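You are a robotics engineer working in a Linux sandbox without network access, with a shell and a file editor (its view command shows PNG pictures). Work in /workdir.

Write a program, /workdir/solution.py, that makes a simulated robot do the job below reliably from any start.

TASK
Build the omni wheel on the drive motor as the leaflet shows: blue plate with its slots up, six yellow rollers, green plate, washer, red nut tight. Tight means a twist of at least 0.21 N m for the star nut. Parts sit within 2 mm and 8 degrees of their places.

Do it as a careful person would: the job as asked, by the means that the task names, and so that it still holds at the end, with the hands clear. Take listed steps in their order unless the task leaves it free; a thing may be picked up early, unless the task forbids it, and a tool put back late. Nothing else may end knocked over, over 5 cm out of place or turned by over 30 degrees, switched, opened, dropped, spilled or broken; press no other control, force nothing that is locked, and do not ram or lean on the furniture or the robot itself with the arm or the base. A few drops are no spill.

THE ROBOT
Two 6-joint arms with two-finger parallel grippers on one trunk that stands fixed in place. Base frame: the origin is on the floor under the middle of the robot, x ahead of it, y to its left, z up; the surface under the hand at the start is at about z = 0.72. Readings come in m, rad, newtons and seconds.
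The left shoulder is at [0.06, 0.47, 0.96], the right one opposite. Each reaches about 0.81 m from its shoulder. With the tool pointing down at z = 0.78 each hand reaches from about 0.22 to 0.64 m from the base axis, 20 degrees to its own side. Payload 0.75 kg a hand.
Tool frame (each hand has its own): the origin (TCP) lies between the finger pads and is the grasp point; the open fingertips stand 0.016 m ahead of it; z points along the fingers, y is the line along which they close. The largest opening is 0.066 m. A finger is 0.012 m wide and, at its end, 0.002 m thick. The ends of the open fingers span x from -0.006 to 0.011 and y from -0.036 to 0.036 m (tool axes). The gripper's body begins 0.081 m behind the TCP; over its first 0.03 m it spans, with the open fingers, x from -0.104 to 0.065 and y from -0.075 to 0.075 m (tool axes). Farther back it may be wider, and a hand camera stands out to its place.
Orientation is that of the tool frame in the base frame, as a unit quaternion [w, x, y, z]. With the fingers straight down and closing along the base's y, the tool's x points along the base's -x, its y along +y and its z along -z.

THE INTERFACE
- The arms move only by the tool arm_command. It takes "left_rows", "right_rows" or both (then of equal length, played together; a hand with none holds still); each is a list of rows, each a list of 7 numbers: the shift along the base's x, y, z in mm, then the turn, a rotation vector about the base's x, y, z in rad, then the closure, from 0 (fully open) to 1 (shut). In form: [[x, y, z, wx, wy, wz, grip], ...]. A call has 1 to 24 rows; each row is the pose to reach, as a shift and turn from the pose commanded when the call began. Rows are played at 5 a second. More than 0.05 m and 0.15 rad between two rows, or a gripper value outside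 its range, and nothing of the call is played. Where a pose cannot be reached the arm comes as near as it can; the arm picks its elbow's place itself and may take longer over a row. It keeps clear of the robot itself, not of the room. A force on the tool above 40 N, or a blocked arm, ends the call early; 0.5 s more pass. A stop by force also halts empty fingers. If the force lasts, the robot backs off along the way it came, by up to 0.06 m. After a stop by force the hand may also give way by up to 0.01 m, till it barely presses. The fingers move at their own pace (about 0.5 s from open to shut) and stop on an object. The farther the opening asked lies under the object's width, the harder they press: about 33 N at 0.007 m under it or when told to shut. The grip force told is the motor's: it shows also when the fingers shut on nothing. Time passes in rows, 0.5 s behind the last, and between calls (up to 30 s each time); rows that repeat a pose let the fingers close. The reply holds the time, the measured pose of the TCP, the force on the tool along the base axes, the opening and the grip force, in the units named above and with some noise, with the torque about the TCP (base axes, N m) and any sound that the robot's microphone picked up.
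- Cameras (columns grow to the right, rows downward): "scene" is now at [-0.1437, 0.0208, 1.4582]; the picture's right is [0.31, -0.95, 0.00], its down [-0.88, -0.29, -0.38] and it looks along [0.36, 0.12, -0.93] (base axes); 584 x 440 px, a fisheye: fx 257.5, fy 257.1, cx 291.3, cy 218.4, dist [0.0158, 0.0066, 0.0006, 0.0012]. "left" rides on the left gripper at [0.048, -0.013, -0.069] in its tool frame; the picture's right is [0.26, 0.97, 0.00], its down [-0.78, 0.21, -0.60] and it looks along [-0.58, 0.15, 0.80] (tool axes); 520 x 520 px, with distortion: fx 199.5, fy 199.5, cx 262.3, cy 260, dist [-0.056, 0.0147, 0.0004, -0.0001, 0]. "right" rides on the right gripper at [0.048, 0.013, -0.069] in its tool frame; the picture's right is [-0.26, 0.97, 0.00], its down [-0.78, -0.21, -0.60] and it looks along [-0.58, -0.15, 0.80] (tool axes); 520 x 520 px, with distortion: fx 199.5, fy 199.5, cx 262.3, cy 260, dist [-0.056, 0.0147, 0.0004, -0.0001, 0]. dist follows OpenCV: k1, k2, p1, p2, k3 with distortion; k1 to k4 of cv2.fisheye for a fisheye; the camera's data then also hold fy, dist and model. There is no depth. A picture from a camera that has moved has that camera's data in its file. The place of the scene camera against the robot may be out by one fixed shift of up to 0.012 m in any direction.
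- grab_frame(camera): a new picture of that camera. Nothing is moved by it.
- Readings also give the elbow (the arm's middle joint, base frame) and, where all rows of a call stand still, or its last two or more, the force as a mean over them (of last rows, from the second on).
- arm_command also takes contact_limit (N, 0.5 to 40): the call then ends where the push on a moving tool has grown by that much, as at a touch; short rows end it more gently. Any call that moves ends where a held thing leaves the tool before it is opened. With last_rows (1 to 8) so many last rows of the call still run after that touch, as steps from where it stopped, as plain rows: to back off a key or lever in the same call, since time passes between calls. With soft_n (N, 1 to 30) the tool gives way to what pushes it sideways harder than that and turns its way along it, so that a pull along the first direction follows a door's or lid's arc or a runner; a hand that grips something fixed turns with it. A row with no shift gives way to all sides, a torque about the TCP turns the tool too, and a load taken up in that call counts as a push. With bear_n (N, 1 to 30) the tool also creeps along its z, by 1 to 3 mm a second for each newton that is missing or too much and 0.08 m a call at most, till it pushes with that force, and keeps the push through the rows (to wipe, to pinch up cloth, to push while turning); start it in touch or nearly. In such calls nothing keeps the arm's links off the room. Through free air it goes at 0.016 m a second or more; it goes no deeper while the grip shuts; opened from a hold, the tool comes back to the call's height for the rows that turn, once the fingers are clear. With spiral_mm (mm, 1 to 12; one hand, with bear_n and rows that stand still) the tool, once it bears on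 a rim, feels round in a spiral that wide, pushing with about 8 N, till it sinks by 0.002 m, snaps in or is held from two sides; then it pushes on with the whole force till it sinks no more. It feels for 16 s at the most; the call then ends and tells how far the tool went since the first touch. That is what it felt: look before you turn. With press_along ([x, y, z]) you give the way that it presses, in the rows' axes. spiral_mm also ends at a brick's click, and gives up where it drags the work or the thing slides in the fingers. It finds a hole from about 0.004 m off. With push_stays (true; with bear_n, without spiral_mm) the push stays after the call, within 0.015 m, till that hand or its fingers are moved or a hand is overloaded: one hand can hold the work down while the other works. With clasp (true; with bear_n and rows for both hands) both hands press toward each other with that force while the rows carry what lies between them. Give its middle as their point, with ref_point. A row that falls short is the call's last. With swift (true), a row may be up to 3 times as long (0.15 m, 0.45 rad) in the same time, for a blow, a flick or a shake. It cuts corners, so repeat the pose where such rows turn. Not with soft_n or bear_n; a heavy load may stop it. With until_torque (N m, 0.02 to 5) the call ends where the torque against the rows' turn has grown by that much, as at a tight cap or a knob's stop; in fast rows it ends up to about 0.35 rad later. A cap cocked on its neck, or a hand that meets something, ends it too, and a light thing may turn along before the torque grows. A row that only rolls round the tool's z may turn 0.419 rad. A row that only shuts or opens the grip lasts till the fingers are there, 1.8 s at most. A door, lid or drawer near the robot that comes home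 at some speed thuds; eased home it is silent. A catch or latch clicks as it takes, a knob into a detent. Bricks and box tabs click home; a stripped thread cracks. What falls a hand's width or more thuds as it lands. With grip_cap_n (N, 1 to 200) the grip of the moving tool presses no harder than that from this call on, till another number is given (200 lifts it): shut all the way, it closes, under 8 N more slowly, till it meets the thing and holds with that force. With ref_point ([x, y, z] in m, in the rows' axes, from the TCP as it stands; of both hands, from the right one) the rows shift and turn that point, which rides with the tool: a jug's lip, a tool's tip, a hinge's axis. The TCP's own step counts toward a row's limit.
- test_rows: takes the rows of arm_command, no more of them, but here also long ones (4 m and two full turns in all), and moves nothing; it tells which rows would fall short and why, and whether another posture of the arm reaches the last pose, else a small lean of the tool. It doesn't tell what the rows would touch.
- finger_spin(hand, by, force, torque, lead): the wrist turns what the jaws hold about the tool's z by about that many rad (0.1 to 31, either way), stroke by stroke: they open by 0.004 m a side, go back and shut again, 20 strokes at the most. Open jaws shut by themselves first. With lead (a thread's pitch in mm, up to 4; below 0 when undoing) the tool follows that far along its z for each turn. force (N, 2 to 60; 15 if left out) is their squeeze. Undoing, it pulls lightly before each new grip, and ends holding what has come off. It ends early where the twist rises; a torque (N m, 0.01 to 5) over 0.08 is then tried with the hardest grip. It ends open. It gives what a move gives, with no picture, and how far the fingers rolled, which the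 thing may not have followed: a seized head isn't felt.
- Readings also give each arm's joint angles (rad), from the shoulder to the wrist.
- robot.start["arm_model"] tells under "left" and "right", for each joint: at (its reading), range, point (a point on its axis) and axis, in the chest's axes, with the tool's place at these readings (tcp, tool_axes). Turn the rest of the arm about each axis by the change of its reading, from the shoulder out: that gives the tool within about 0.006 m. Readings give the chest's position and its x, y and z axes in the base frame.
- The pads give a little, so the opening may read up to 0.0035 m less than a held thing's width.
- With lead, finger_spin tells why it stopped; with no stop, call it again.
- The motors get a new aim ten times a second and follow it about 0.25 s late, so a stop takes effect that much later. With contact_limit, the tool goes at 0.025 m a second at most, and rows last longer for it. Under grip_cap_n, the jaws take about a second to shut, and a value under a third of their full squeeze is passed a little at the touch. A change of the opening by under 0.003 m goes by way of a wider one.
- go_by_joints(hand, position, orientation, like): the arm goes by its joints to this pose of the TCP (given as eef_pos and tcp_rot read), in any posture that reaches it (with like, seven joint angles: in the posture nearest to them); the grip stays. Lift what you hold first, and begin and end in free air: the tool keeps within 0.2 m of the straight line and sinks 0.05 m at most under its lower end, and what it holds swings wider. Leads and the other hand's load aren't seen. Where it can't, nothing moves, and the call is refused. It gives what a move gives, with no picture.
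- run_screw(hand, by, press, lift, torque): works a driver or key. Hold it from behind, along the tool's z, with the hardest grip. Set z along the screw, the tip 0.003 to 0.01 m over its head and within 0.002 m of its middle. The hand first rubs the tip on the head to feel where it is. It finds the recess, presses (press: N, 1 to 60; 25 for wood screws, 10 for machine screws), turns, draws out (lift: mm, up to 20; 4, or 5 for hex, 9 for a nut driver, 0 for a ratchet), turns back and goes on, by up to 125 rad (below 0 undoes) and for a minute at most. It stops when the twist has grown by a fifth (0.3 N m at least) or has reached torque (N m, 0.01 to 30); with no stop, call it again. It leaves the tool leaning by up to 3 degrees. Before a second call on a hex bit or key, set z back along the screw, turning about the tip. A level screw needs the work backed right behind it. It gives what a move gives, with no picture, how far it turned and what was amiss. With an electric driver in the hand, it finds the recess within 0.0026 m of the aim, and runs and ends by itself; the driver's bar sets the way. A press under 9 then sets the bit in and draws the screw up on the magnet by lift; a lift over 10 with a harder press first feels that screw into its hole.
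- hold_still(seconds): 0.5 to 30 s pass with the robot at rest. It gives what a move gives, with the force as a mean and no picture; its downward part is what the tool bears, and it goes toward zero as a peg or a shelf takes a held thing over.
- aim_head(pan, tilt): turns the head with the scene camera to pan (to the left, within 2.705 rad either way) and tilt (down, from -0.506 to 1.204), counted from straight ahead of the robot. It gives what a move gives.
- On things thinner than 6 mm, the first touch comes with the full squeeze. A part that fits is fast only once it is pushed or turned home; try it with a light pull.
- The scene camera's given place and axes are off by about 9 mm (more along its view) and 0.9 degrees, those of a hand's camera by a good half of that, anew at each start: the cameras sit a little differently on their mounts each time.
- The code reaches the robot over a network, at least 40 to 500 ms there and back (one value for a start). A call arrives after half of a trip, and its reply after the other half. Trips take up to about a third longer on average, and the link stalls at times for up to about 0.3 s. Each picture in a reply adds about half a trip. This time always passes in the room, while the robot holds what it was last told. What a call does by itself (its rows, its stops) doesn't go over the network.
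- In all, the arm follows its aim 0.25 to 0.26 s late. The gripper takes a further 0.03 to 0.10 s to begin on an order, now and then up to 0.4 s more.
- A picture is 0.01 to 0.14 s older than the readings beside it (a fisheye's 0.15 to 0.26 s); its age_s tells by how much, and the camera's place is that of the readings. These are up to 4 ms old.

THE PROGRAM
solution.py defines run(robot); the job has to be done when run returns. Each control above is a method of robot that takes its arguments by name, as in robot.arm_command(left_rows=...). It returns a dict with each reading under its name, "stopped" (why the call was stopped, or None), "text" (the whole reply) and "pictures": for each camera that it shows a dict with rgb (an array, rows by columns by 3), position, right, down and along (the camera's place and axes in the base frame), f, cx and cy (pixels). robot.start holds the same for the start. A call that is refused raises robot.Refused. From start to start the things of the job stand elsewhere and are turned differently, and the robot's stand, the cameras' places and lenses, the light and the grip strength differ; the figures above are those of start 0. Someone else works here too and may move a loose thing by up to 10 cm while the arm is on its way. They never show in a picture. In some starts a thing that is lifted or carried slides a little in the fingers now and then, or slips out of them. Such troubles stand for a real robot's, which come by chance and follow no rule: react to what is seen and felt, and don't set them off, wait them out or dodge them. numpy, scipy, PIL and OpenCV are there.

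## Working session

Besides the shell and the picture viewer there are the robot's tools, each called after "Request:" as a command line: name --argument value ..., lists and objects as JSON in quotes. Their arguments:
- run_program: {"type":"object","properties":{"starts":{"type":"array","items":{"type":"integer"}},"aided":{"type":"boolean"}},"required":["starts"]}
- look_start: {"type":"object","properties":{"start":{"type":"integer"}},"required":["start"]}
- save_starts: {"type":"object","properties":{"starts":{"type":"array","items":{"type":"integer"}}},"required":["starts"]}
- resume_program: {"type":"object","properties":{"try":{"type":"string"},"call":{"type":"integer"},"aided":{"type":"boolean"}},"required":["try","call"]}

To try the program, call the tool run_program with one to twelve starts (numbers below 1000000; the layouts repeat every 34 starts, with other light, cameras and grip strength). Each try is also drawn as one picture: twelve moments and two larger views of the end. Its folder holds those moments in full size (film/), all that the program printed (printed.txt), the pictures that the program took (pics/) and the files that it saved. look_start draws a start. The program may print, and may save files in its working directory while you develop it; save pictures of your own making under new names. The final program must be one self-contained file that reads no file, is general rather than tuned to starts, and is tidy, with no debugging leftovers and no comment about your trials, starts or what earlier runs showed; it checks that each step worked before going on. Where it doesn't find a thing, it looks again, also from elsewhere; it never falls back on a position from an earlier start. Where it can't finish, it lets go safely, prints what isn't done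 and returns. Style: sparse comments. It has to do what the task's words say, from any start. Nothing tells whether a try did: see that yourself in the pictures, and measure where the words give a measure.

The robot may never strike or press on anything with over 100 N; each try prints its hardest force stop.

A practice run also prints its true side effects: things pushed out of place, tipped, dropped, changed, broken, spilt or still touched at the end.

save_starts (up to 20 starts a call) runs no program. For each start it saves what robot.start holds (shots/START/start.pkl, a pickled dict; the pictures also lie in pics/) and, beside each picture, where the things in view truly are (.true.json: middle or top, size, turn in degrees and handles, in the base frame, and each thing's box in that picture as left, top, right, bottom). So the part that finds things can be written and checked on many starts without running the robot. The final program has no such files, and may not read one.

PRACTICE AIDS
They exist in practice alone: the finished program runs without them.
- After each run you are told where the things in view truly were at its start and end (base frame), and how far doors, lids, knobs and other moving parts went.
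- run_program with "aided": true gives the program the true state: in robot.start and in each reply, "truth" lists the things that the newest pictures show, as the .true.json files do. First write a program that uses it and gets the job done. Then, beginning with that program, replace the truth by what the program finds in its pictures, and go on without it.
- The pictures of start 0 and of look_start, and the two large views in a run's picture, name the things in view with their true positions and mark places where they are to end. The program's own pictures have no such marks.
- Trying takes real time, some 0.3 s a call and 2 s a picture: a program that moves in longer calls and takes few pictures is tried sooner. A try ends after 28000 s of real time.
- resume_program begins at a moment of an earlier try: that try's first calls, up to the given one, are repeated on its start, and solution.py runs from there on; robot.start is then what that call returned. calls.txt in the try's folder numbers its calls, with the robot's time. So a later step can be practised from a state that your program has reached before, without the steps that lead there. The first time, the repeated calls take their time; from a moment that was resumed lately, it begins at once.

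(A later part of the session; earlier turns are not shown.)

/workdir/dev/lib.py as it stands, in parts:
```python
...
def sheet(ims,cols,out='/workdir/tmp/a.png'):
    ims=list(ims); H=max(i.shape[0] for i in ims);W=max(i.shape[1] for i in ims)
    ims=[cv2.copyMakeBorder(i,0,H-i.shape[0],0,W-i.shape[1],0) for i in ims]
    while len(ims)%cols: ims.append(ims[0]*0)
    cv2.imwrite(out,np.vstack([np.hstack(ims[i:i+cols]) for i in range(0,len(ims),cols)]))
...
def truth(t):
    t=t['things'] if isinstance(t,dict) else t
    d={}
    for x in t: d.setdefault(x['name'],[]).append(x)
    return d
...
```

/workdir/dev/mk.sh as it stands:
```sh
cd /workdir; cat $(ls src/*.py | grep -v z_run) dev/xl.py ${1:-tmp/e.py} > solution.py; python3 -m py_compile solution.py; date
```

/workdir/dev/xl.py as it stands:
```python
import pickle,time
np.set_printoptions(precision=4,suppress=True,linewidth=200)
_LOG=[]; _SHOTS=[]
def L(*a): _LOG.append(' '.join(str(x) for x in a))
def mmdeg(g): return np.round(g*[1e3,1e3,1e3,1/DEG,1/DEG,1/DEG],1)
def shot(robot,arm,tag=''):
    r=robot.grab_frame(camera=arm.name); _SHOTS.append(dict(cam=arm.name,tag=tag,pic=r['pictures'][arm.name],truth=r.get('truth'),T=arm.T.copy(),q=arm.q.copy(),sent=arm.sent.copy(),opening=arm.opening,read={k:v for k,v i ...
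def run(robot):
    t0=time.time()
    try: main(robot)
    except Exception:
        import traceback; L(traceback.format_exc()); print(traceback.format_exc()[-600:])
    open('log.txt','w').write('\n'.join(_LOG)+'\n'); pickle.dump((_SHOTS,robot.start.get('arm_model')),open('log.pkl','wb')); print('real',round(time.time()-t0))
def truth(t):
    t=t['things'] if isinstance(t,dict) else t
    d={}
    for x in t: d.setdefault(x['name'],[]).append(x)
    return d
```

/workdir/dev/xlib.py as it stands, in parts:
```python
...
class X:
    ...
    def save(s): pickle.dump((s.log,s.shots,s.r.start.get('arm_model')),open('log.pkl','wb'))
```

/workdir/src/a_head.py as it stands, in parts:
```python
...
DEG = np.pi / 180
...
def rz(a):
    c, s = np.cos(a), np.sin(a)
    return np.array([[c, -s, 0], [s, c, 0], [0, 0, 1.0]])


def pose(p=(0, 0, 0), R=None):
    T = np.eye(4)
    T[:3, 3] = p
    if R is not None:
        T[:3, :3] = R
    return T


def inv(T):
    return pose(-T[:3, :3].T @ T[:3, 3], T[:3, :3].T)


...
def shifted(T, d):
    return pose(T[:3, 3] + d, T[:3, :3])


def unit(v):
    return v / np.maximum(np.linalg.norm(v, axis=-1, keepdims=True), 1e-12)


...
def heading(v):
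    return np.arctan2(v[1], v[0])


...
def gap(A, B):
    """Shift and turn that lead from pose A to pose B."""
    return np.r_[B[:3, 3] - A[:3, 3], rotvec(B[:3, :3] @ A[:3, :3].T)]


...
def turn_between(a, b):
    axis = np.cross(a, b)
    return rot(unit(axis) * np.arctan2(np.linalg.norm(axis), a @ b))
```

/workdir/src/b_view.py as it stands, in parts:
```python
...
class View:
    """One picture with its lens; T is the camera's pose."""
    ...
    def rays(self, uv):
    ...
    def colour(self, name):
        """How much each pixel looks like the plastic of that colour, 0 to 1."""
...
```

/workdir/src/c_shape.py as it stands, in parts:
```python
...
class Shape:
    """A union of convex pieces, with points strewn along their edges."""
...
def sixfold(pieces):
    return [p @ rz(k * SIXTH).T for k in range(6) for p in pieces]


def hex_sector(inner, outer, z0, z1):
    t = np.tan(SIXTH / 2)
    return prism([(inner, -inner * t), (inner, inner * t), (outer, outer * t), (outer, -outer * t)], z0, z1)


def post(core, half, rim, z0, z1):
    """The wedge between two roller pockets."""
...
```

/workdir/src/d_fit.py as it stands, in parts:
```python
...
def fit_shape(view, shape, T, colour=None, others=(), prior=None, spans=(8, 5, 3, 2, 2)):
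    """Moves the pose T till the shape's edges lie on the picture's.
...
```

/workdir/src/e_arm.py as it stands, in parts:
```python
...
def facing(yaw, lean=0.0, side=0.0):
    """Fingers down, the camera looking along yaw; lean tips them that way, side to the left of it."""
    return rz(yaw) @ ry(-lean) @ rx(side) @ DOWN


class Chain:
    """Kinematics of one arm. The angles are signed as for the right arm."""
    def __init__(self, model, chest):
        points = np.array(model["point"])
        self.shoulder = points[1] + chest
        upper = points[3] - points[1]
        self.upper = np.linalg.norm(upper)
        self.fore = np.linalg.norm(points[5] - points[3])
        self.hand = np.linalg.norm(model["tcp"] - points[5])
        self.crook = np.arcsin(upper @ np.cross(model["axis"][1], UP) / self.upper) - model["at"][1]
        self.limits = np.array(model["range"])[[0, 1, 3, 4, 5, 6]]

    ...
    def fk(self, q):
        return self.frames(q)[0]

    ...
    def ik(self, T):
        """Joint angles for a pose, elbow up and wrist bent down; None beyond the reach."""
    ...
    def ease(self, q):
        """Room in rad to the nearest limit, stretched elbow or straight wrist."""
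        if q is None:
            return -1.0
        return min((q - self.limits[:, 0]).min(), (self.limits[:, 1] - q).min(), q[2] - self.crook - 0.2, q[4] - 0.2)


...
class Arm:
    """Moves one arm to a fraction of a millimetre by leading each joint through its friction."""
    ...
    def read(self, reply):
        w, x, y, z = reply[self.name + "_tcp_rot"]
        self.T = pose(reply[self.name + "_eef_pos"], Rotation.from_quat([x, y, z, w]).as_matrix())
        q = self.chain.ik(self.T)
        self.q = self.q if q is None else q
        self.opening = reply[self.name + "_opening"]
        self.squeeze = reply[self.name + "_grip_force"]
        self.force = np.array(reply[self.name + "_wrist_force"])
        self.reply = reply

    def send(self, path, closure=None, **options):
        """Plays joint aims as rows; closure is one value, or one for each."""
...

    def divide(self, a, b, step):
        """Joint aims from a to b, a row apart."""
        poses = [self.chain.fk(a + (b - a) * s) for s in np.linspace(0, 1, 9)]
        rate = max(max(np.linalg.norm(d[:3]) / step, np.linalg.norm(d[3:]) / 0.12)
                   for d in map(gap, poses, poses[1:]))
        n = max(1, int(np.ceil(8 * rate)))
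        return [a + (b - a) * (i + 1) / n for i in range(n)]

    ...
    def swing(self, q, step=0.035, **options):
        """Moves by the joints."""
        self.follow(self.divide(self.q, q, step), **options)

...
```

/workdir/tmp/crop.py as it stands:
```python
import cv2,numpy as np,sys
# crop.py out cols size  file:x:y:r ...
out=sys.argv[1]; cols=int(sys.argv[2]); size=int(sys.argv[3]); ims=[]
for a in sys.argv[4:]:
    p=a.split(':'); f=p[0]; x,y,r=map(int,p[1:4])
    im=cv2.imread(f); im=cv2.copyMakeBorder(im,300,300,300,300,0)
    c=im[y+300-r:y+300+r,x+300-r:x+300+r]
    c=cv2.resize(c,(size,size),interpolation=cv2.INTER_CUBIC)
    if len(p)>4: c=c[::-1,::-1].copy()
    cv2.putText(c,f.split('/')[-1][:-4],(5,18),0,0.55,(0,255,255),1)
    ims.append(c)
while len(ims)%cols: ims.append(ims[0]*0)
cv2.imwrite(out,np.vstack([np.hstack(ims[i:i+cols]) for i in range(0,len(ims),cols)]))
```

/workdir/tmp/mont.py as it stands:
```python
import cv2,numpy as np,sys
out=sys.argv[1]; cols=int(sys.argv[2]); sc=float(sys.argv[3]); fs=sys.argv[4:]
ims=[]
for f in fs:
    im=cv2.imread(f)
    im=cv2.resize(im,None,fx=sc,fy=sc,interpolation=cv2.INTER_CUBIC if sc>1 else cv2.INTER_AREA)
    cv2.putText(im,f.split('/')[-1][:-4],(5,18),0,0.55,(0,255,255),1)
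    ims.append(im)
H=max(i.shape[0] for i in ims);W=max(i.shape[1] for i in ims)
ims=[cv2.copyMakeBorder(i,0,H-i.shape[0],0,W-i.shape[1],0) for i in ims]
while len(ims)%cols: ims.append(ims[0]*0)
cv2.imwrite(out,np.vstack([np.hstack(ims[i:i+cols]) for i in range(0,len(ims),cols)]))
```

```bash
cd /workdir; cut -c1-190 runs/006_start12/log.txt | head -52; tail -2 runs/006_start12/log.txt; grep -h skip runs/006*/log.txt
```

```text
0.30586702993294324 0.30004448003587736 0.19974869211086219 0.1959453829159244 [ 1.0449  0.1738  1.3009 -0.0004  1.6875  1.0409] [1.044, 0.176, 0.0, 1.299, 0.002, 1.689, 1.04]
None t 2.6 [-1.3 -4.6 -5.   0.3  1.3  0. ] [-15.5   5.4   9.8  24.5   0.  -28.6] lag [ 0.   9.8  6.1 18.   4.   0. ] bias [ 8.9 -3.1 -5.4  0.  -0.  13.8]
blue t 4.6 [-3.3  0.3  2.5  0.6  0.8 -0.6] [-2.3 -9.2  5.6 25.   8.4 -8.9] lag [ 1.1 11.8  4.9 26.7  5.8  3.5] bias [ 10.1   1.8  -7.9 -12.4  -3.2  17.7]
_out t 6.0 [-4.4 -2.4 -1.2 -0.   0.9 -0. ] [ -2.   -4.   12.   13.4   3.9 -10.9] lag [ 1.6 12.4 10.5 29.2  4.   5.9] bias [ 10.8   3.4 -13.7 -16.1  -5.1  20.5]
blue t 7.2 [0.2 0.6 0.6 0.2 0.3 0.1] [-1.9  1.  -4.9  8.8  6.3 -9.5] lag [ 1.9 12.9 11.6 30.4  5.3  7.3] bias [ 11.5   2.9 -12.4 -17.9  -6.6  22.2]
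_out t 8.7 [-0.2  1.   1.2  0.2  0.2 -0. ] [-0.3 -1.4 -2.9  7.5  4.9 -5.2] lag [ 1.9 12.5 12.1 31.1  6.   7.9] bias [ 11.6   3.4 -11.7 -19.2  -7.6  23.1]
blue t 9.9 [-0.2  0.2  0.2  0.1  0.1  0.1] [-0.5 -0.8  0.6  3.7 -0.5 -4.5] lag [ 2.  12.7 12.2 31.5  6.1  8.4] bias [ 11.8   3.7 -11.9 -19.8  -7.4  23.7]
_out t 11.3 [-0.7  1.2 -0.3  0.4  0.   0.2] [ 0.7 -0.5  2.8  8.4 -6.2 -9.2] lag [ 1.9 12.8 12.7 32.1  7.1  9.1] bias [ 11.5   3.9 -12.6 -21.   -6.   25. ]
blue t 12.6 [-0.5  3.3 -0.1  0.3 -0.   0.6] [ 4.9  2.9 -4.8  5.4 -1.4 -9.2] lag [ 3.9 12.4 12.1 32.4  7.3  6.7] bias [  9.2   3.  -11.5 -21.8  -5.8  27.7]
_out t 14.0 [-1.2 -0.4 -0.5 -0.1  0.3  0.1] [-0.2  0.8  0.2  3.7  4.7 -4.2] lag [ 3.9 12.6 12.  32.7  6.8  6. ] bias [  9.3   2.6 -11.5 -22.3  -6.6  28.6]
blue t 15.2 [ 0.1 -0.3  0.5  0.1  0.2 -0.1] [-2.1 -0.9 -0.7  4.7  2.8 -3. ] lag [ 4.4 12.5 12.  32.9  7.3  6.3] bias [ 10.1   2.9 -11.5 -22.9  -7.3  29. ]
_out t 16.6 [ 2.2  0.7  0.9  0.1 -0.3 -0.1] [-1.2  0.8 -5.  -2.3 -1.5  2.8] lag [ 4.6 12.6 11.3 32.8  7.5  6. ] bias [ 10.6   2.7 -10.1 -22.6  -7.   28.6]
blue t 18.0 [-2.6 -0.4 -0.9  0.   0.6 -0.2] [-0.4  0.1  3.2 11.3  4.8 -5.3] lag [ 4.7 12.6 10.7 28.1  8.2  5.3] bias [ 10.7   2.6 -11.  -27.4  -8.1  29.6]
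_out t 19.4 [ 0.9  0.6  0.1  0.3 -0.4  0.2] [-0.2 -1.1  2.5 -0.1 -9.6 -4. ] lag [ 4.7 12.7 11.1 28.1  7.1  5.6] bias [ 10.8   3.  -11.7 -27.4  -6.2  30.1]
blue t 20.6 [-0.8  0.4  0.   0.2  0.1 -0. ] [-0.1 -1.4  2.9  6.4 -2.7 -4.1] lag [ 4.7 12.4 11.5 28.1  7.5  5.9] bias [ 10.8   3.5 -12.4 -27.4  -5.6  30.7]
_out t 22.2 [-1.3  0.8 -0.2  0.1  0.6 -0.3] [-0.2  2.  -3.4 11.3  7.8 -2.2] lag [ 4.7 12.1 11.1 25.5  6.5  5.7] bias [ 10.9   2.6 -11.3 -30.6  -7.6  31.1]
blue t 23.5 [-0.5 -1.  -0.5 -0.1 -0.1  0.2] [-0.2 -1.9  5.9 -2.8 -5.3 -2. ] lag [ 4.7 11.6  9.8 25.2  5.7  5.9] bias [ 11.    3.5 -13.6 -30.   -6.   31.5]
_out t 25.1 [-0.8  1.  -0.3 -0.1 -0.2  0.1] [ 4.7  0.3  0.9 -5.8 -2.2  6.3] lag [ 3.8 11.5 10.  24.6  6.1  5.3] bias [  8.6   3.4 -14.  -28.9  -5.3  30.3]
blue t 26.3 [ 0.4  2.8  1.4  0.5  0.1 -0.1] [ 1.1 -0.1 -5.7 10.7  1.3 -4.1] lag [ 4.2 11.5  9.1 22.7  5.9  4.7] bias [  8.    3.4 -11.9 -31.8  -5.7  31.3]
_out t 27.8 [-1.3 -1.1 -0.1 -0.2  0.5 -0.3] [-0.7 -0.2  0.2 -0.1  8.4  4.8] lag [ 4.1 11.6  9.1 22.7  4.9  5.3] bias [  8.4   3.5 -12.  -31.7  -8.3  30.1]
blue t 29.2 [ 0.9 -1.6 -0.4 -0.1 -0.   0.2] [-3.8  0.4  1.  -1.3 -0.7 -6.8] lag [ 5.3 11.7  8.9 22.5  4.8  6.2] bias [ 10.4   3.3 -12.4 -31.4  -8.1  31.9]
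_out t 30.6 [-0.3  3.3 -0.6  0.3 -0.4  0.4] [ 6.6  2.2 -0.5 -3.7 -9.9  3.4] lag [ 3.9 11.1  8.8 22.1  6.5  5.8] bias [  6.7   2.2 -12.1 -30.5  -4.7  31.1]
blue t 32.1 [-0.2 -1.7  0.1  0.1  0.1 -0.1] [-4.  -3.5  6.1  4.  -3.4 -4.4] lag [ 2.6 10.2  7.4 21.4  7.   5.1] bias [  8.9   3.9 -14.7 -31.7  -3.6  32.3]
_fine t 33.6 [ 1.9 -1.8  0.7 -0.  -0.2 -0.1] [-5.  -2.2  1.1 -3.6 -2.   0. ] lag [ 4.2 10.8  7.7 21.   7.2  5.1] bias [ 11.    4.8 -15.1 -30.9  -3.1  32.3]
_fine t 34.8 [-1.4  1.2 -0.9  0.1  0.2 -0.4] [ 3.1  1.8  0.6  3.6 -1.2  7.3] lag [ 3.6 11.2  7.6 20.5  6.9  4.4] bias [  9.9   4.2 -15.2 -31.6  -2.7  31. ]
_fine t 36.0 [-0.1  0.5 -0.1 -0.3 -0.2  0.4] [ 3.8  1.  -1.2 -8.8  0.5  2.5] lag [ 4.6 11.   7.4 19.5  6.8  4.8] bias [  8.4   3.9 -14.9 -30.1  -2.8  30.5]
_fine t 37.4 [-0.4 -1.7 -0.3 -0.2  0.3  0.1] [-2.8  0.2  0.4  1.4  5.7 -5.1] lag [ 4.2 11.   7.4 19.4  6.3  4.2] bias [  9.4   3.8 -15.  -30.3  -3.8  31.3]
_fine t 38.7 [ 1.9 -0.6  1.1 -0.1 -0.  -0. ] [-3.2  0.5 -5.9 -1.7  6.1 -1.5] lag [ 4.9 11.   8.5 19.2  7.3  4.4] bias [ 10.6   3.8 -13.5 -30.1  -5.3  31.6]
_fine t 39.9 [-0.4  0.9 -1.1  0.2  0.2 -0.4] [ 0.1  3.4 -1.4  6.9 -1.5  2. ] lag [ 4.9 10.4  8.3 18.5  7.3  4.6] bias [ 10.6   2.6 -13.1 -31.1  -5.3  31.3]
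_fine t 41.1 [ 1.1 -0.3 -2.1 -0.2 -0.1  0.1] [-0.6  6.9 -3.5 -4.8 -2.   1.5] lag [ 5.  11.8  8.8 18.1  7.1  4.4] bias [ 10.9   0.2 -12.3 -30.4  -4.8  31.1]
_fine t 42.4 [ 0.7  0.2  0.6  0.1  0.3 -0.3] [-2.3  1.6 -5.9  5.5  7.4 -1.2] lag [ 5.3 12.   8.  17.6  6.1  4.5] bias [ 11.7  -0.3 -10.9 -31.2  -6.4  31.2]
_fine t 43.6 [ 1.1  0.9 -0.1  0.1 -0.3  0.7] [  0.3   1.1  -1.2  -1.4  -5.6 -11.4] lag [ 5.4 12.1  8.2 17.5  5.4  3.4] bias [ 11.6  -0.6 -10.6 -31.   -5.2  33. ]
_fine t 44.9 [-0.5  0.3 -0.3  0.2 -0.  -0.1] [ 0.5 -0.8  3.3  2.3 -5.   1.2] lag [ 5.4 12.3  8.6 17.3  6.1  3.3] bias [ 11.6  -0.3 -11.4 -31.3  -4.1  32.8]
_fine t 46.1 [ 0.3  0.   0.3 -0.  -0.2  0.1] [ 0.9 -1.4  1.7 -4.1 -3.4  2.6] lag [ 5.6 12.5  8.8 16.9  6.4  3.6] bias [ 11.2   0.1 -11.8 -30.7  -3.5  32.4]
_fine t 47.3 [-4.2  1.3 -0.5 -0.2  0.6 -0.2] [ 7.  -0.5  2.6  4.5  7.4  6.9] lag [ 3.7 12.6  9.1 16.5  5.8  3. ] bias [  8.2   0.3 -12.4 -31.4  -4.8  31.5]
_fine t 48.5 [-0.2  0.2  1.3 -0.2 -0.4  0.3] [  4.   -4.4   2.9 -11.1  -2.1   6.2] lag [ 4.5 11.6  8.5 15.6  5.5  3.5] bias [  6.7   1.9 -13.3 -29.8  -4.3  30.6]
_fine t 49.8 [-2.7 -0.8  1.5 -0.2  0.2 -0.1] [ 2.7 -7.7  7.5 -0.7  4.7  5.6] lag [ 4.9 12.9  9.5 15.7  5.   3.9] bias [  5.8   4.4 -15.  -29.7  -5.2  29.8]
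_fine t 51.0 [-0.3 -1.2  0.3  0.   0.   0.1] [-2.2 -2.9  4.2  1.2 -1.2 -4.3] lag [ 4.7 13.3  9.9 15.6  4.8  3.7] bias [  6.5   5.2 -15.9 -29.8  -4.9  30.3]
_fine t 52.2 [ 1.1  0.2 -0.9  0.   0.  -0. ] [-1.5  4.4 -4.3  0.9 -0.1 -1.6] lag [ 5.1 12.8  9.5 15.7  4.8  3.8] bias [  7.1   4.  -15.  -30.   -4.9  30.6]
_fine t 53.5 [ 1.4 -0.6 -0.9 -0.1 -0.2 -0.2] [-1.4  3.3 -2.3 -6.  -1.6  5.4] lag [ 5.3 13.6  9.9 15.2  5.   3.4] bias [  7.6   2.8 -14.4 -29.2  -4.6  29.9]
_fine t 54.9 [ 0.9  0.2  1.2  0.3 -0.1 -0.5] [-2.1 -2.7  0.4  4.  -2.8  3.7] lag [ 5.6 13.2  9.9 14.9  4.6  3.7] bias [  8.3   3.6 -14.5 -29.7  -4.1  29.4]
_fine t 56.1 [ 0.8 -0.1  0.2 -0.2  0.2  0.2] [-1.3  2.7 -6.6  0.4  8.3 -5.5] lag [ 5.3 12.7  9.  14.9  3.9  3.3] bias [  8.8   2.7 -12.9 -29.8  -5.5  30. ]
_fine t 57.4 [ 1.2 -0.8  0.4 -0.2  0.   0.3] [-2.2  1.7 -5.1 -3.2  6.6 -5.6] lag [ 5.7 13.   9.6 14.7  4.6  3.8] bias [  9.5   2.2 -11.8 -29.4  -6.8  30.8]
_fine t 58.6 [-1.  -0.4 -0.5  0.1  0.3 -0. ] [-1.  -0.1  2.2  5.7  1.  -4.6] lag [ 5.8 13.   9.4 14.2  4.7  4.1] bias [  9.9   2.2 -12.2 -30.2  -7.   31.4]
_fine t 59.9 [ 1.8  0.3  0.9  0.1 -0.3  0.2] [-1.5 -0.8 -2.2 -1.8 -2.7 -4.1] lag [ 6.  12.8  9.1 14.1  4.5  4.4] bias [ 10.4   2.5 -11.7 -29.9  -6.5  31.9]
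_fine t 61.1 [-1.2  2.6  0.2  0.5  0.1 -0. ] [ 3.2 -0.7  0.8 10.6 -4.6 -3.9] lag [ 5.7 13.   9.2 13.3  5.1  4.6] bias [  9.3   2.7 -11.9 -31.4  -5.6  32.3]
_fine t 62.3 [ 1.   1.   0.9  0.1 -0.2 -0.1] [ 0.8 -0.4 -3.1 -1.6 -0.2  4.4] lag [ 5.9 13.   8.9 13.2  5.1  4.4] bias [  8.9   2.7 -11.2 -31.2  -5.6  31.8]
None t 64.4 [ 2.  -0.5  1.7 -0.5 -0.  -0.7] [  0.3   5.  -13.8  -9.8  14.1  15.3] lag [ 5.9 14.   6.5 14.4  2.9  6.4] bias [  8.8  -0.5  -3.7 -28.  -12.   26.8]
motor t 66.4 [-6.  -0.5 -7.9 -0.3  0.7  0. ] [  6.2   0.3  24.6   4.  -13.2   4.7] lag [ 4.  13.9 10.8 13.8  0.   7. ] bias [  4.9  -0.8 -17.9 -29.5  -5.3  25. ]
motor t 67.8 [ 0.7 -1.3 -1.7 -0.4 -0.6  0. ] [  1.8  -1.4   9.1 -14.8 -10.    6. ] lag [ 4.7 14.2 11.9 10.8  2.6  7.6] bias [  4.   -0.1 -21.6 -24.4  -1.4  23.3]
motor t 69.5 [2.4 3.6 0.7 0.5 0.2 0.2] [ -2.6   9.7 -18.7  14.9   4.9 -13.9] lag [ 4.1 17.5 18.3  8.4  3.6  6.1] bias [  5.7  -5.6 -11.9 -29.6  -3.6  28.1]
motor t 71.3 [ 3.9 -0.3  1.4 -0.2 -0.5 -0.5] [ -2.5   3.1 -10.8 -11.    4.4  11.6] lag [ 5.  16.5 15.2  6.2  2.5  3.2] bias [  7.1  -7.3  -6.8 -25.7  -5.4  23.5]
<run_path>.Interrupted: stopped in row 9 (right hand): the arm was blocked (hand on something outside); the commanded pose is now the measured one
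```

```bash
cd /workdir; cat > tmp/t.py <<'E'
exec(open('dev/lib.py').read())
def blue(core=22.56,half=11.9,rim=42.5,bore=6.6,h=8.85): return Shape(sixfold([hex_sector(bore,core,-h,0),post(core,half,rim,-h,0)]))
S=blue(); ims=[]
for run in('006_start12','006_start28'):
    shots,am=pickle.load(open(f'runs/{run}/log.pkl','rb')); T=None; ch=Chain(am['right'],np.array([0,0,0.96]))
    for s in shots:
        v=View(s['pic'])
        if s['tag']=='motor': ims.append(v.rgb[:,:,::-1].astype(np.uint8))
        if s['tag']!='blue': continue
        t=truth(s['truth'])['slotted plate'][0]
        W=pose(np.array(t['centre'])+[0,0,0.005],rz(t['yaw']*DEG))
        if T is None:
            T0=inv(v.T)@W; m=v.colour('blue'); lab,n=ndimage.label(m>0.5); k=np.argmax(np.bincount(lab.ravel())[1:])+1; c=np.argwhere(lab==k).mean(0)[::-1]
            T=pose(R=turn_between(unit(T0[:3,3]),v.rays(c)))@T0
        f=fit_shape(v,S,T,'blue',spans=(12,8,8,5,3,2,2)); T=f.T
        P=v.T@T; a=s['q'][0]; B=rz(-a); g=gap(W,P)
        j=np.round(np.array(s['read']['right_joint angles'])[[0,1,3,4,5,6]]/(0.1*DEG))*0.1*DEG
        print('%.2f'%f.share,np.round(np.r_[B@g[:3]*1e3,B@g[3:]/DEG],2),np.round(gap(ch.fk(j),s['T'])*1e3,1),np.round(gap(pose(),inv(ch.fk(j))@v.T)*1e3,1))
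sheet(ims[:4]+ims[-5:],3)
E
python3 tmp/t.py
```

```text
0.79 [  6.64   3.96 -12.02  -0.29   0.04   2.21] [ 0.3 -0.1  0.3  0.1 -1.  -2.7] [  47.5   12.2  -68.4 -450.6 -581.1 1762.2]
0.81 [  6.63   3.22 -11.58  -0.38   0.56   2.12] [ 0.1  0.4  0.4  1.9 -0.4 -0.2] [  47.5   12.3  -68.3 -450.9 -582.6 1761.6]
0.79 [  6.59   3.12 -11.46  -0.27   0.49   2.2 ] [ 0.4  0.3  0.4  2.  -2.1 -1. ] [  47.4   12.2  -68.4 -451.1 -583.4 1761.6]
0.79 [  6.55   2.99 -11.3   -0.17   0.5    2.26] [-0.1 -0.4 -0.1 -0.6 -0.8 -0.1] [  48.    12.   -68.2 -448.7 -580.4 1762.1]
0.80 [  6.82   3.48 -11.72  -0.54   0.64   2.13] [ 0.  -0.4  0.3 -1.6 -0.4 -0.6] [  47.6   12.2  -68.3 -449.2 -581.9 1760.9]
0.75 [  6.9    3.45 -11.4    0.04   0.36   2.28] [ 0.3  0.3 -0.2  0.   0.9 -0.4] [  47.1   12.4  -68.1 -451.4 -583.9 1761.8]
0.79 [  6.92   3.01 -11.79  -0.13   0.44   2.38] [-0.2  0.1 -0.2  0.8  0.5 -1.6] [  47.6   12.   -67.9 -450.7 -582.8 1761.9]
0.76 [  6.74   3.11 -11.39  -0.3    0.36   2.15] [ 0.2  0.3  0.1  1.7 -0.9 -3.4] [  47.1   12.1  -68.3 -451.3 -583.5 1763. ]
0.78 [  6.21   3.19 -11.52  -1.01   0.81   2.14] [0.2 0.  0.3 0.  0.2 0.2] [  48.    12.2  -68.4 -447.4 -581.  1760.3]
0.80 [  6.35   3.19 -11.85  -0.65   0.74   2.16] [-0.  -0.2  0.1  0.3 -1.8  0.8] [  47.9   12.   -68.1 -450.1 -582.6 1760.3]
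0.75 [  6.54   3.29 -11.05  -0.31   0.5    2.23] [ 0.7 -0.1  0.3  1.8 -0.1 -0.7] [  47.4   12.   -68.6 -451.5 -584.3 1760.1]
0.79 [ 10.39   6.64 -12.97  -2.68  -0.21   2.12] [ 0.2  0.3 -0.   0.2 -2.  -1.6] [  47.7   13.3  -68.3 -450.4 -583.4 1759.9]
0.82 [ 10.57   6.52 -13.29  -2.91  -0.72   2.21] [ 0.1  0.3  0.3  1.5 -0.2  0.7] [  48.    13.3  -68.4 -450.5 -582.6 1759.1]
0.80 [ 10.2    6.27 -13.32  -2.89  -0.53   2.17] [-0.1  0.3 -0.3 -1.1 -0.9 -1.9] [  48.2   13.3  -68.2 -448.6 -581.6 1759.9]
0.79 [ 10.62   6.42 -12.93  -2.76  -0.58   2.13] [ 0.5 -0.   0.1  0.8 -1.2 -3. ] [  48.    12.7  -68.7 -445.8 -581.3 1758.9]
0.81 [ 10.56   6.52 -13.34  -2.87  -0.53   2.12] [-0.2  0.4  0.2  0.6 -1.   0.1] [  48.5   13.7  -68.6 -446.2 -579.2 1761.1]
0.83 [ 10.65   6.44 -13.24  -2.95  -0.64   2.09] [-0.2  0.   0.1  1.3 -1.3 -3.4] [  47.7   13.1  -68.1 -452.8 -585.6 1760.4]
0.80 [ 10.56   6.41 -12.97  -2.69  -0.45   2.14] [ 0.1 -0.1 -0.1  1.5 -0.4 -0.8] [  48.1   13.   -68.3 -449.2 -583.4 1760.5]
0.81 [ 10.49   6.53 -13.2   -2.75  -0.6    2.19] [-0.  -0.1 -0.   1.9 -1.3 -1.1] [  48.3   13.1  -68.2 -449.4 -582.7 1760.4]
0.81 [ 10.56   6.48 -12.97  -2.79  -0.43   2.1 ] [ 0.5  0.2 -0.   0.6 -1.2 -1.1] [  47.6   13.2  -68.2 -449.8 -583.7 1760.4]
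0.81 [ 10.53   6.36 -13.15  -2.75  -0.57   2.22] [-0.1 -0.3 -0.3 -0.3  0.3 -1.3] [  48.3   13.   -68.1 -447.7 -581.9 1760.6]
0.81 [ 10.83   6.48 -13.2   -2.88  -0.5    2.15] [-0.2  0.  -0.2 -0.7  0.4 -0.4] [  48.1   13.3  -68.  -448.1 -581.2 1759.7]
```

View /workdir/tmp/a.png

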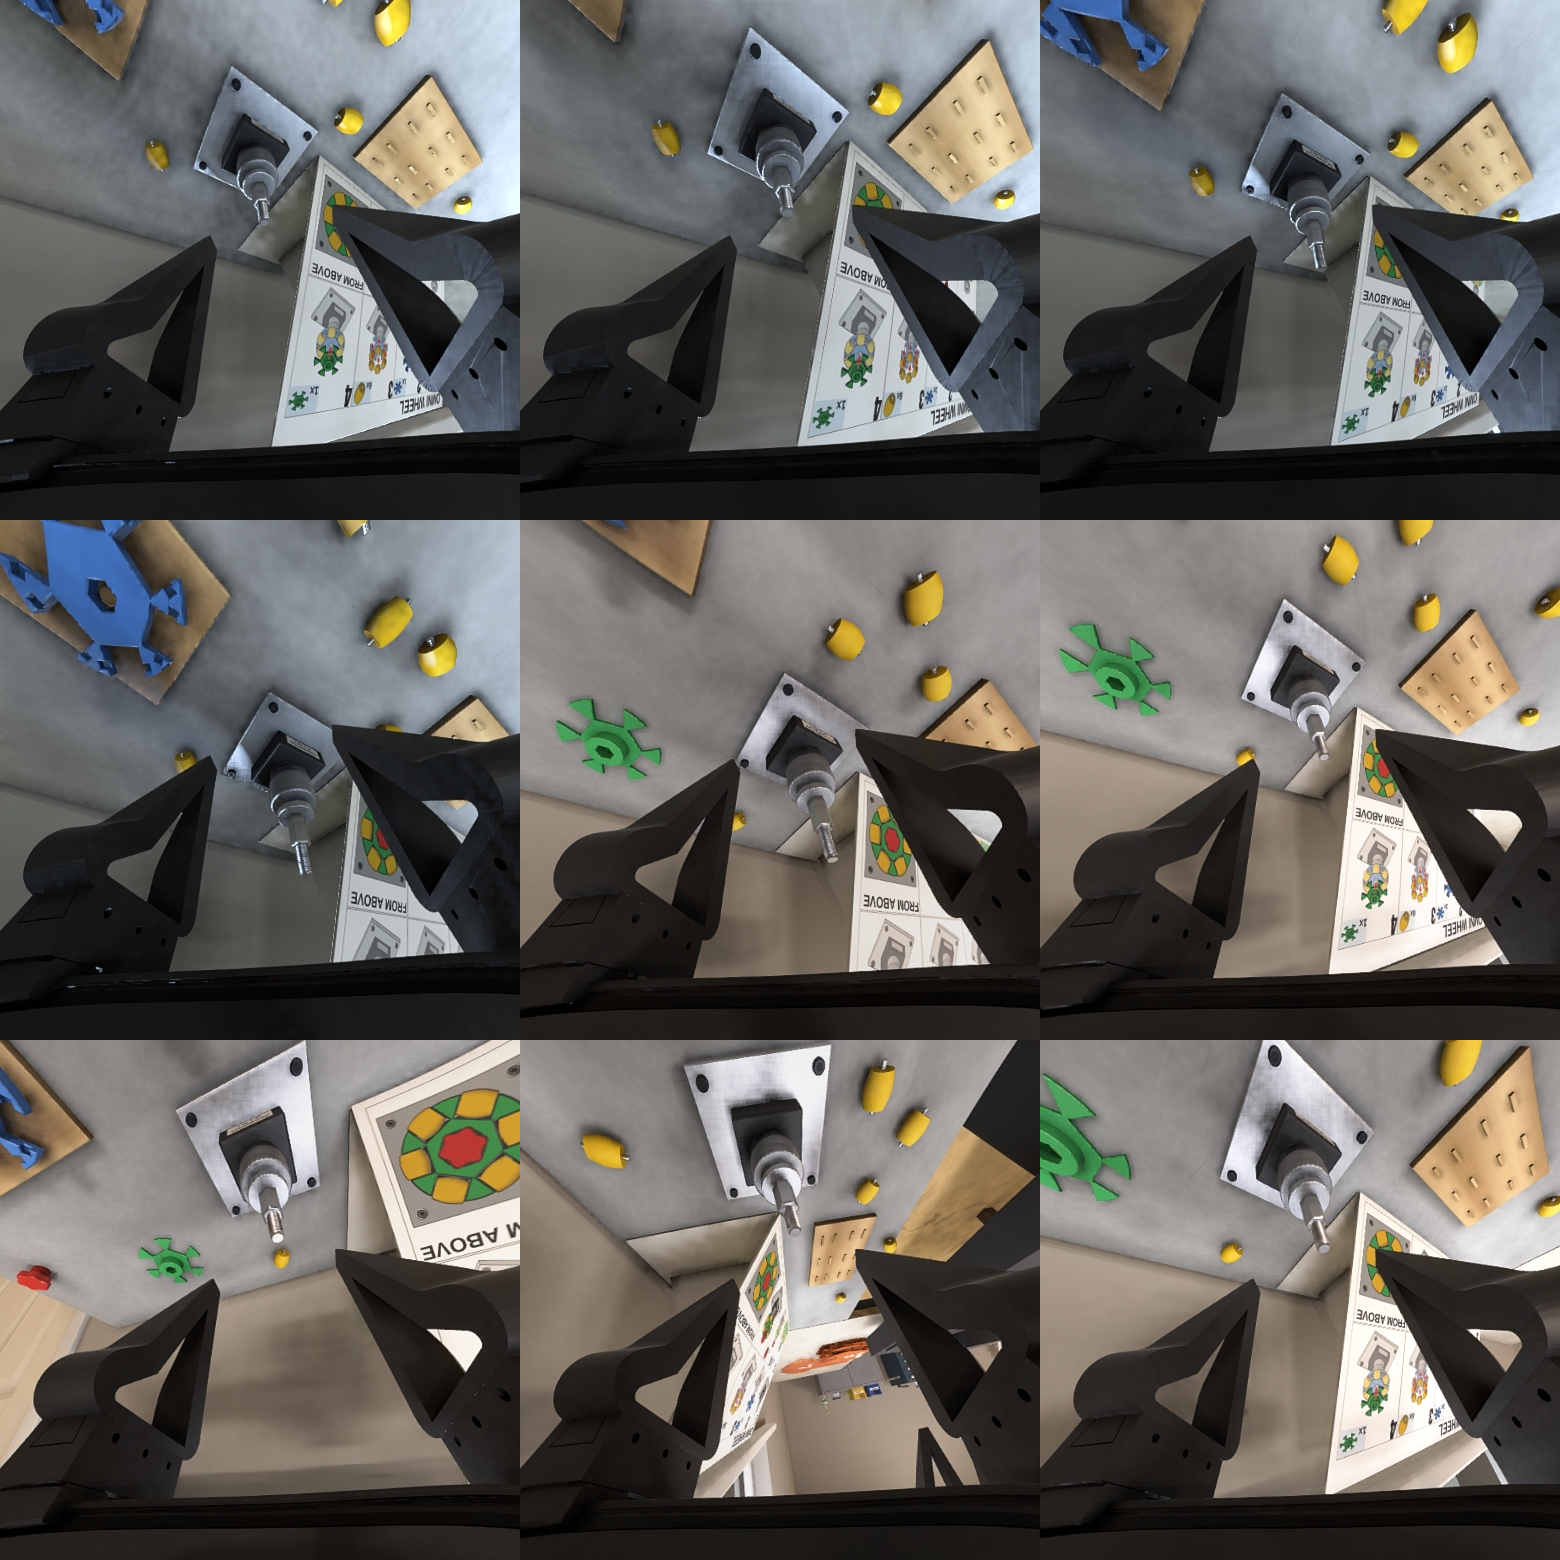

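```bash
cd /workdir
python3 - <<'E'
import pickle,numpy as np
seen={}
for s in range(34):
    d=pickle.load(open(f'shots/{s}/start.pkl','rb')); p=d['pictures']
    k=str([(c,p[c]['rgb'].shape[:2],p[c]['f'],p[c]['cx'],p[c]['cy'],p[c]['model'],p[c]['dist'][:2].tolist()) for c in('left','scene')]); seen.setdefault(k,[]).append(s)
for k,v in seen.items(): print(k,v)
E
tail -25 runs/006_start28/log.txt | grep -v _fine | cut -c1-100 | head -14; python3 tmp/crop.py tmp/a.png 3 520 $(for s in 12 15 28; do echo $(ls runs/006_start$s/film/*.png | tail -1):330:150:130; done)
```

```text
[('left', (520, 520), 199.5, 262.3, 260.0, 'radial', [-0.056, 0.0147]), ('scene', (440, 584), 257.5, 291.3, 218.4, 'fisheye', [0.0158, 0.0066])] [0, 1, 2, 3, 4, 5, 6, 7, 8, 9, 10, 11, 12, 13, 14, 15, 16, 17, 18, 19, 20, 21, 22, 23, 24, 25, 26, 27, 28, 29, 30, 31, 32, 33]
None t 90.7 [ 1.2 -1.6  0.2  0.3  0.   0.2] [ -5.8  -2.5   4.2   7.5  -3.9 -11.4] lag [1.9 7.7 0.  0
None t 92.6 [-28.3  33.6   9.1   0.1   0.3   5.3] [ 77.2 -27.8  16.8   7.9  14.  -18.2] lag [19.5 19
Traceback (most recent call last):
  File "solution.py", line 549, in run
    try: main(robot)
         ~~~~^^^^^^^
  File "solution.py", line 585, in main
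    visit('green',np.array(T['cover plate'][0]['centre']),[(0,0.1,0.04,0.01),(0,0.5,0.035,0.02),(-1,
    ~~~~~^^^^^^^^^^^^^^^^^^^^^^^^^^^^^^^^^^^^^^^^^^^^^^^^^^^^^^^^^^^^^^^^^^^^^^^^^^^^^^^^^^^^^^^^^^^
  File "solution.py", line 583, in visit
    for yaw,lean,up,fw in views: go(p+[0,0,up]+fw*flat(az(p)+yaw),facing(az(p)+yaw,lean),name)
                                 ~~^^^^^^^^^^^^^^^^^^^^^^^^^^^^^^^^^^^^^^^^^^^^^^^^^^^^^^^^^^^
  File "solution.py", line 566, in go
    A.slide(G) if lin else A.swing(q)
```

View /workdir/tmp/a.png

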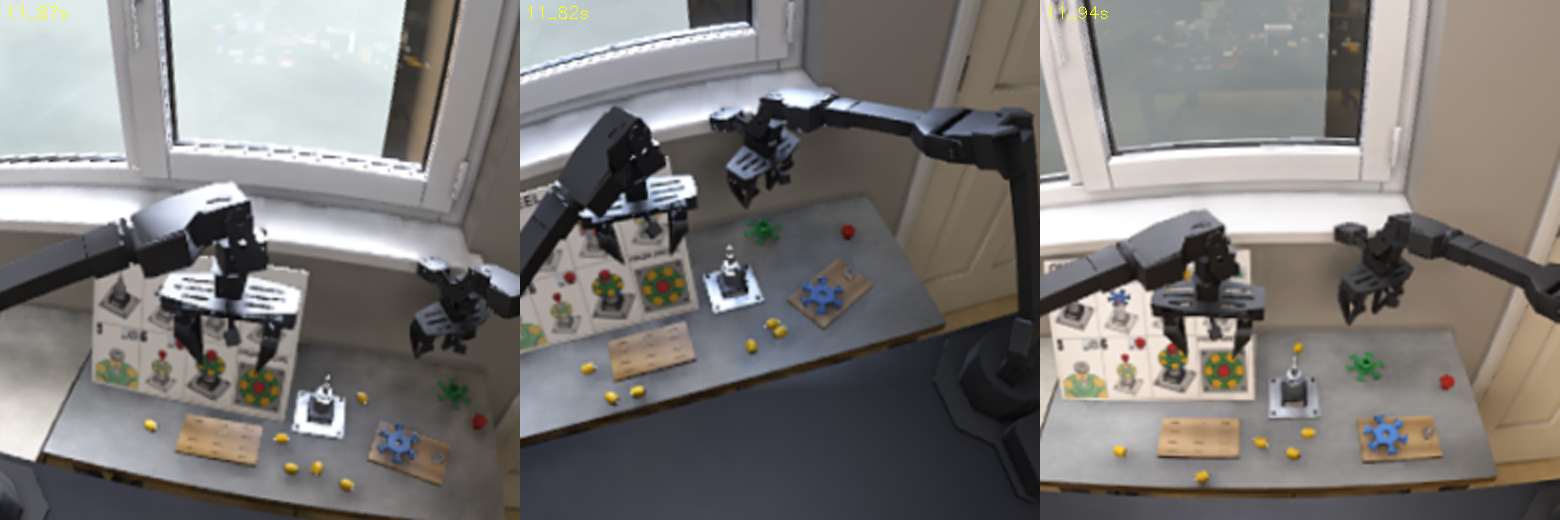

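```bash
cd /workdir; python3 - <<'E'
import re
s=open('src/e_arm.py').read()
s=s.replace('''        w, x, y, z = reply[self.name + "_tcp_rot"]
        self.T = pose(reply[self.name + "_eef_pos"], Rotation.from_quat([x, y, z, w]).as_matrix())
        q = self.chain.ik(self.T)
        self.q = self.q if q is None else q
''','''        self.q = np.array(reply[self.name + "_joint angles"])[[0, 1, 3, 4, 5, 6]] * self.chain.signs
        self.T = self.chain.fk(self.q)
''')
s=s.replace('''        self.limits = np''','''        mirror = np.sign(model["axis"][0][2])
        self.signs = np.array([mirror, 1, 1, mirror, 1, mirror])
        self.limits = np''')
s=s.replace('''    def divide(self''','''    def jump(self, T):
        """Goes to a pose by the robot's own joint move, which also pins down the commanded pose."""
        x, y, z, w = Rotation.from_matrix(T[:3, :3]).as_quat().tolist()
        self.read(self.robot.go_by_joints(hand=self.name, position=T[:3, 3].tolist(), orientation=[w, x, y, z]))
        self.sent = self.chain.ik(T)

    def divide(self''')
open('src/e_arm.py','w').write(s)
E
cat > tmp/e.py <<'E'
def main(robot):
    T=truth(robot.start['truth']); A=Arm(robot,'right'); B=Arm(robot,'left'); ch=A.chain; rng=np.random.default_rng(1)
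    az=lambda p: heading(p-ch.shoulder)
    def go(A,p,R,tag=None,cam=None):
        G=pose(p,R); q=A.chain.ik(G)
        if A.chain.ease(q)<-0.1: L('skip',tag,q); return
        A.swing(q)
        if tag: shot(robot,cam or A,tag); _SHOTS[-1]['TR']=arms[0].T.copy(); _SHOTS[-1]['TL']=arms[1].T.copy()
    arms=(A,B)
    for a in arms: a.jump(shifted(a.T,[0,0,0.02])); L(a.reply['clock'],a.reply['stopped'],(a.sent-a.q)*1e3)
    robot.aim_head(pan=0,tilt=0.75)
    go(B,[0.30,0.2,1.0],facing(-np.pi/2,0.5)); go(A,[0.33,-0.09,0.93],facing(0))
    go(B,[0.31,0.08,0.96],facing(-np.pi/2,0.9))
    for yaw in(0,np.pi/2,-np.pi/2): go(A,[0.33,-0.09,0.93],facing(yaw),'grip',B)
    go(B,[0.30,0.3,1.0],facing(-0.3,0.5),'room'); go(B,[0.36,0.25,1.0],facing(0,0.7),'room'); go(B,[0.25,0.4,1.0],facing(-0.5,0))
    go(A,[0.36,-0.12,0.98],facing(0.2,0.7),'room'); go(A,[0.42,-0.25,0.9],facing(0.9,0.8),'room'); go(A,[0.42,-0.33,1.0],facing(1.2,0.8),'room')
    robot.grab_frame(camera='scene')
    P=np.array([0.43,-0.10,0.88]); go(A,P,facing(az(P),0.35)); q0=A.sent.copy()
    w=np.array([5,12,9,15,5,4])*1e-3; D=[]
    for mode in(0,1,2):
        x=q0.copy()
        for i in range(24):
            d=rng.choice([-1,1],6)*rng.uniform(0.5,5,6)*1e-3; x=x+d; aim=x+w*np.sign(d)
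            A.send([[aim,aim],[aim,aim,x],[aim,aim,aim,aim,x]][mode]); D.append(np.r_[mode,A.reply['clock'],x,aim,A.q])
        A.send([q0+0.03]); A.send([q0,q0])
    np.save('D.npy',np.array(D))
E
sh dev/mk.sh
```

```text
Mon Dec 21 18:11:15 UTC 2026
```

Request:
run_program --starts '[0,12]' --aided true

```text
start 0: the program ran to its end; ended at 147 s after 104 calls; force stops 0; side effects: none; picture: runs/007_start0/film.png
truly, at the start (base frame, m): slotted plate middle [0.392, -0.138, 0.742], turned -71.0 degrees; wheel roller middle [0.278, 0.31, 0.73], turned -59.0 degrees; wheel roller middle [0.281, 0.178, 0.73], turned 8.0 degrees; wheel roller middle [0.286, 0.049, 0.73], turned -111.0 degrees; wheel roller middle [0.364, 0.063, 0.73], turned -4.0 degrees; wheel roller middle [0.332, 0.163, 0.739], turned 120.0 degrees; wheel roller middle [0.417, 0.138, 0.73], turned 88.0 degrees; cover plate middle [0.558, -0.148, 0.728], turned 31.0 degrees; thick washer middle [0.406, -0.222, 0.741], turned -81.0 degrees; star nut middle [0.355, -0.014, 0.732], turned 143.0 degrees; plate holder middle [0.397, -0.167, 0.731], turned -81.0 degrees; roller holder middle [0.355, 0.2, 0.726], turned -90.0 degrees; wheel leaflet middle [0.543, 0.301, 0.853], turned -90.0 degrees
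truly, at the end (base frame, m): slotted plate middle [0.392, -0.138, 0.742], turned -71.0 degrees; wheel roller middle [0.278, 0.31, 0.73], turned -59.0 degrees; wheel roller middle [0.281, 0.178, 0.73], turned 8.0 degrees; wheel roller middle [0.286, 0.049, 0.73], turned -111.0 degrees; wheel roller middle [0.364, 0.063, 0.73], turned -4.0 degrees; wheel roller middle [0.332, 0.163, 0.739], turned 120.0 degrees; wheel roller middle [0.417, 0.138, 0.73], turned 88.0 degrees; cover plate middle [0.558, -0.148, 0.728], turned 31.0 degrees; thick washer middle [0.406, -0.222, 0.741], turned -81.0 degrees; star nut middle [0.355, -0.014, 0.732], turned 143.0 degrees; plate holder middle [0.397, -0.167, 0.731], turned -81.0 degrees; roller holder middle [0.355, 0.2, 0.726], turned -90.0 degrees; wheel leaflet middle [0.543, 0.301, 0.853], turned -90.0 degrees
real 144

start 12: the program ran to its end; ended at 149 s after 104 calls; force stops 0; side effects: none; picture: runs/007_start12/film.png
truly, at the start (base frame, m): slotted plate middle [0.397, -0.195, 0.742], turned -94.0 degrees; wheel roller middle [0.297, -0.099, 0.73], turned 68.0 degrees; wheel roller middle [0.322, -0.042, 0.73], turned 173.0 degrees; wheel roller middle [0.503, -0.121, 0.73], turned -148.0 degrees; wheel roller middle [0.314, 0.007, 0.73], turned -102.0 degrees; wheel roller middle [0.377, 0.033, 0.73], turned 103.0 degrees; wheel roller middle [0.354, 0.289, 0.73], turned -110.0 degrees; cover plate middle [0.562, -0.333, 0.728], turned 90.0 degrees; thick washer middle [0.376, -0.277, 0.741], turned -104.0 degrees; star nut middle [0.48, -0.379, 0.732], turned 87.0 degrees; roller holder middle [0.355, 0.15, 0.726], turned -90.0 degrees; plate holder middle [0.389, -0.224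, 0.731], turned -104.0 degrees; wheel leaflet middle [0.523, 0.24, 0.853], turned -93.0 degrees
truly, at the end (base frame, m): slotted plate middle [0.397, -0.195, 0.742], turned -94.0 degrees; wheel roller middle [0.297, -0.099, 0.73], turned 68.0 degrees; wheel roller middle [0.322, -0.042, 0.73], turned 173.0 degrees; wheel roller middle [0.503, -0.121, 0.73], turned -148.0 degrees; wheel roller middle [0.314, 0.007, 0.73], turned -102.0 degrees; wheel roller middle [0.377, 0.033, 0.73], turned 103.0 degrees; wheel roller middle [0.354, 0.289, 0.73], turned -110.0 degrees; cover plate middle [0.562, -0.333, 0.728], turned 90.0 degrees; star nut middle [0.48, -0.379, 0.732], turned 87.0 degrees; plate holder middle [0.389, -0.224, 0.731], turned -104.0 degrees; roller holder middle [0.355, 0.15, 0.726], turned -90.0 degrees; wheel leaflet middle [0.523, 0.24, 0.853], turned -93.0 degrees
real 144
```

```bash
cd /workdir; cat runs/007_start0/log.txt; python3 - <<'E'
import numpy as np
np.set_printoptions(precision=2,suppress=True,linewidth=200)
for r in('0','12'):
    D=np.load(f'runs/007_start{r}/D.npy')
    for m in range(3):
        d=D[D[:,0]==m]; x=d[:,2:8];aim=d[:,8:14];q=d[:,14:20]; s=np.sign(aim-x); dx=np.diff(x,axis=0,prepend=x[:1]); rev=s!=np.roll(s,1,0)
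        out=[]
        for j in range(6):
            A=np.c_[np.ones(len(d)),s[:,j],s[:,j]*rev[:,j],dx[:,j]*1e3][3:]; y=(aim-q)[3:,j]*1e3
            c=np.linalg.lstsq(A,y,rcond=None)[0]; out.append(f'{c} {np.std(y-A@c):.2f}')
        print(r,m,' | '.join(out))
E
python3 tmp/mont.py tmp/a.png 3 1.0 $(ls runs/007_start0/pics/*.png | grep -v 000_)
```

```text
0.9 None [  0.      -6.7327 -21.6728  -2.       3.4055  -0.    ]
1.8 None [  0.      -2.3911 -24.1487   2.       7.5398   0.    ]
0 0 [-0.19  4.91 -0.43  0.48] 1.59 | [-20.51  11.96  -0.24   0.01] 1.30 | [-8.48  9.32 -0.63 -0.28] 1.96 | [ 0.1   1.73 -0.47  0.28] 3.33 | [-2.36 -0.4  -0.69  0.17] 2.90 | [1.36 1.19 2.58 0.37] 2.52
0 1 [-1.4   6.59 -1.54  0.19] 0.97 | [-20.72  13.    -1.06   0.21] 1.39 | [-9.97  7.52  0.26  0.28] 1.84 | [ 2.06 14.46 -0.32 -0.7 ] 2.05 | [-1.56  5.13  2.82 -1.22] 2.78 | [-0.25  5.01  0.4  -0.66] 1.93
0 2 [-0.29  7.53 -2.29 -0.21] 1.26 | [-21.26  11.     0.24   0.41] 1.26 | [-9.73  5.7   0.38  0.55] 2.19 | [ 0.65 11.36 -0.12  0.09] 2.47 | [-0.86  5.37 -0.73 -0.41] 2.55 | [0.47 1.63 0.08 0.34] 2.42
12 0 [ 0.86  6.   -0.65 -0.11] 1.69 | [-20.77  11.97  -0.42   0.34] 3.20 | [-8.66  8.49  0.78 -0.61] 3.80 | [ 0.17 -0.44 -0.9   0.62] 3.34 | [-2.32 -1.65  0.09  1.2 ] 3.15 | [ 1.38 -3.36  2.78  1.43] 3.66
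12 1 [ 1.11  5.87 -1.1   0.27] 1.98 | [-21.77  11.4    0.61   0.08] 1.64 | [-7.71  6.1  -0.12  0.28] 2.95 | [ 2.84 13.48 -1.67  0.15] 2.89 | [-1.92 -0.49  0.84  1.26] 2.72 | [ 1.86  6.74 -2.45 -0.69] 3.59
12 2 [0.28 3.99 0.34 0.43] 1.69 | [-21.05   7.22   1.18   1.04] 3.06 | [-9.    5.02  0.84  0.97] 3.28 | [ 1.47 10.49  0.18  0.22] 3.46 | [-2.35  0.71  2.1   0.45] 2.77 | [ 1.38  3.14  1.76 -0.12] 2.29
```

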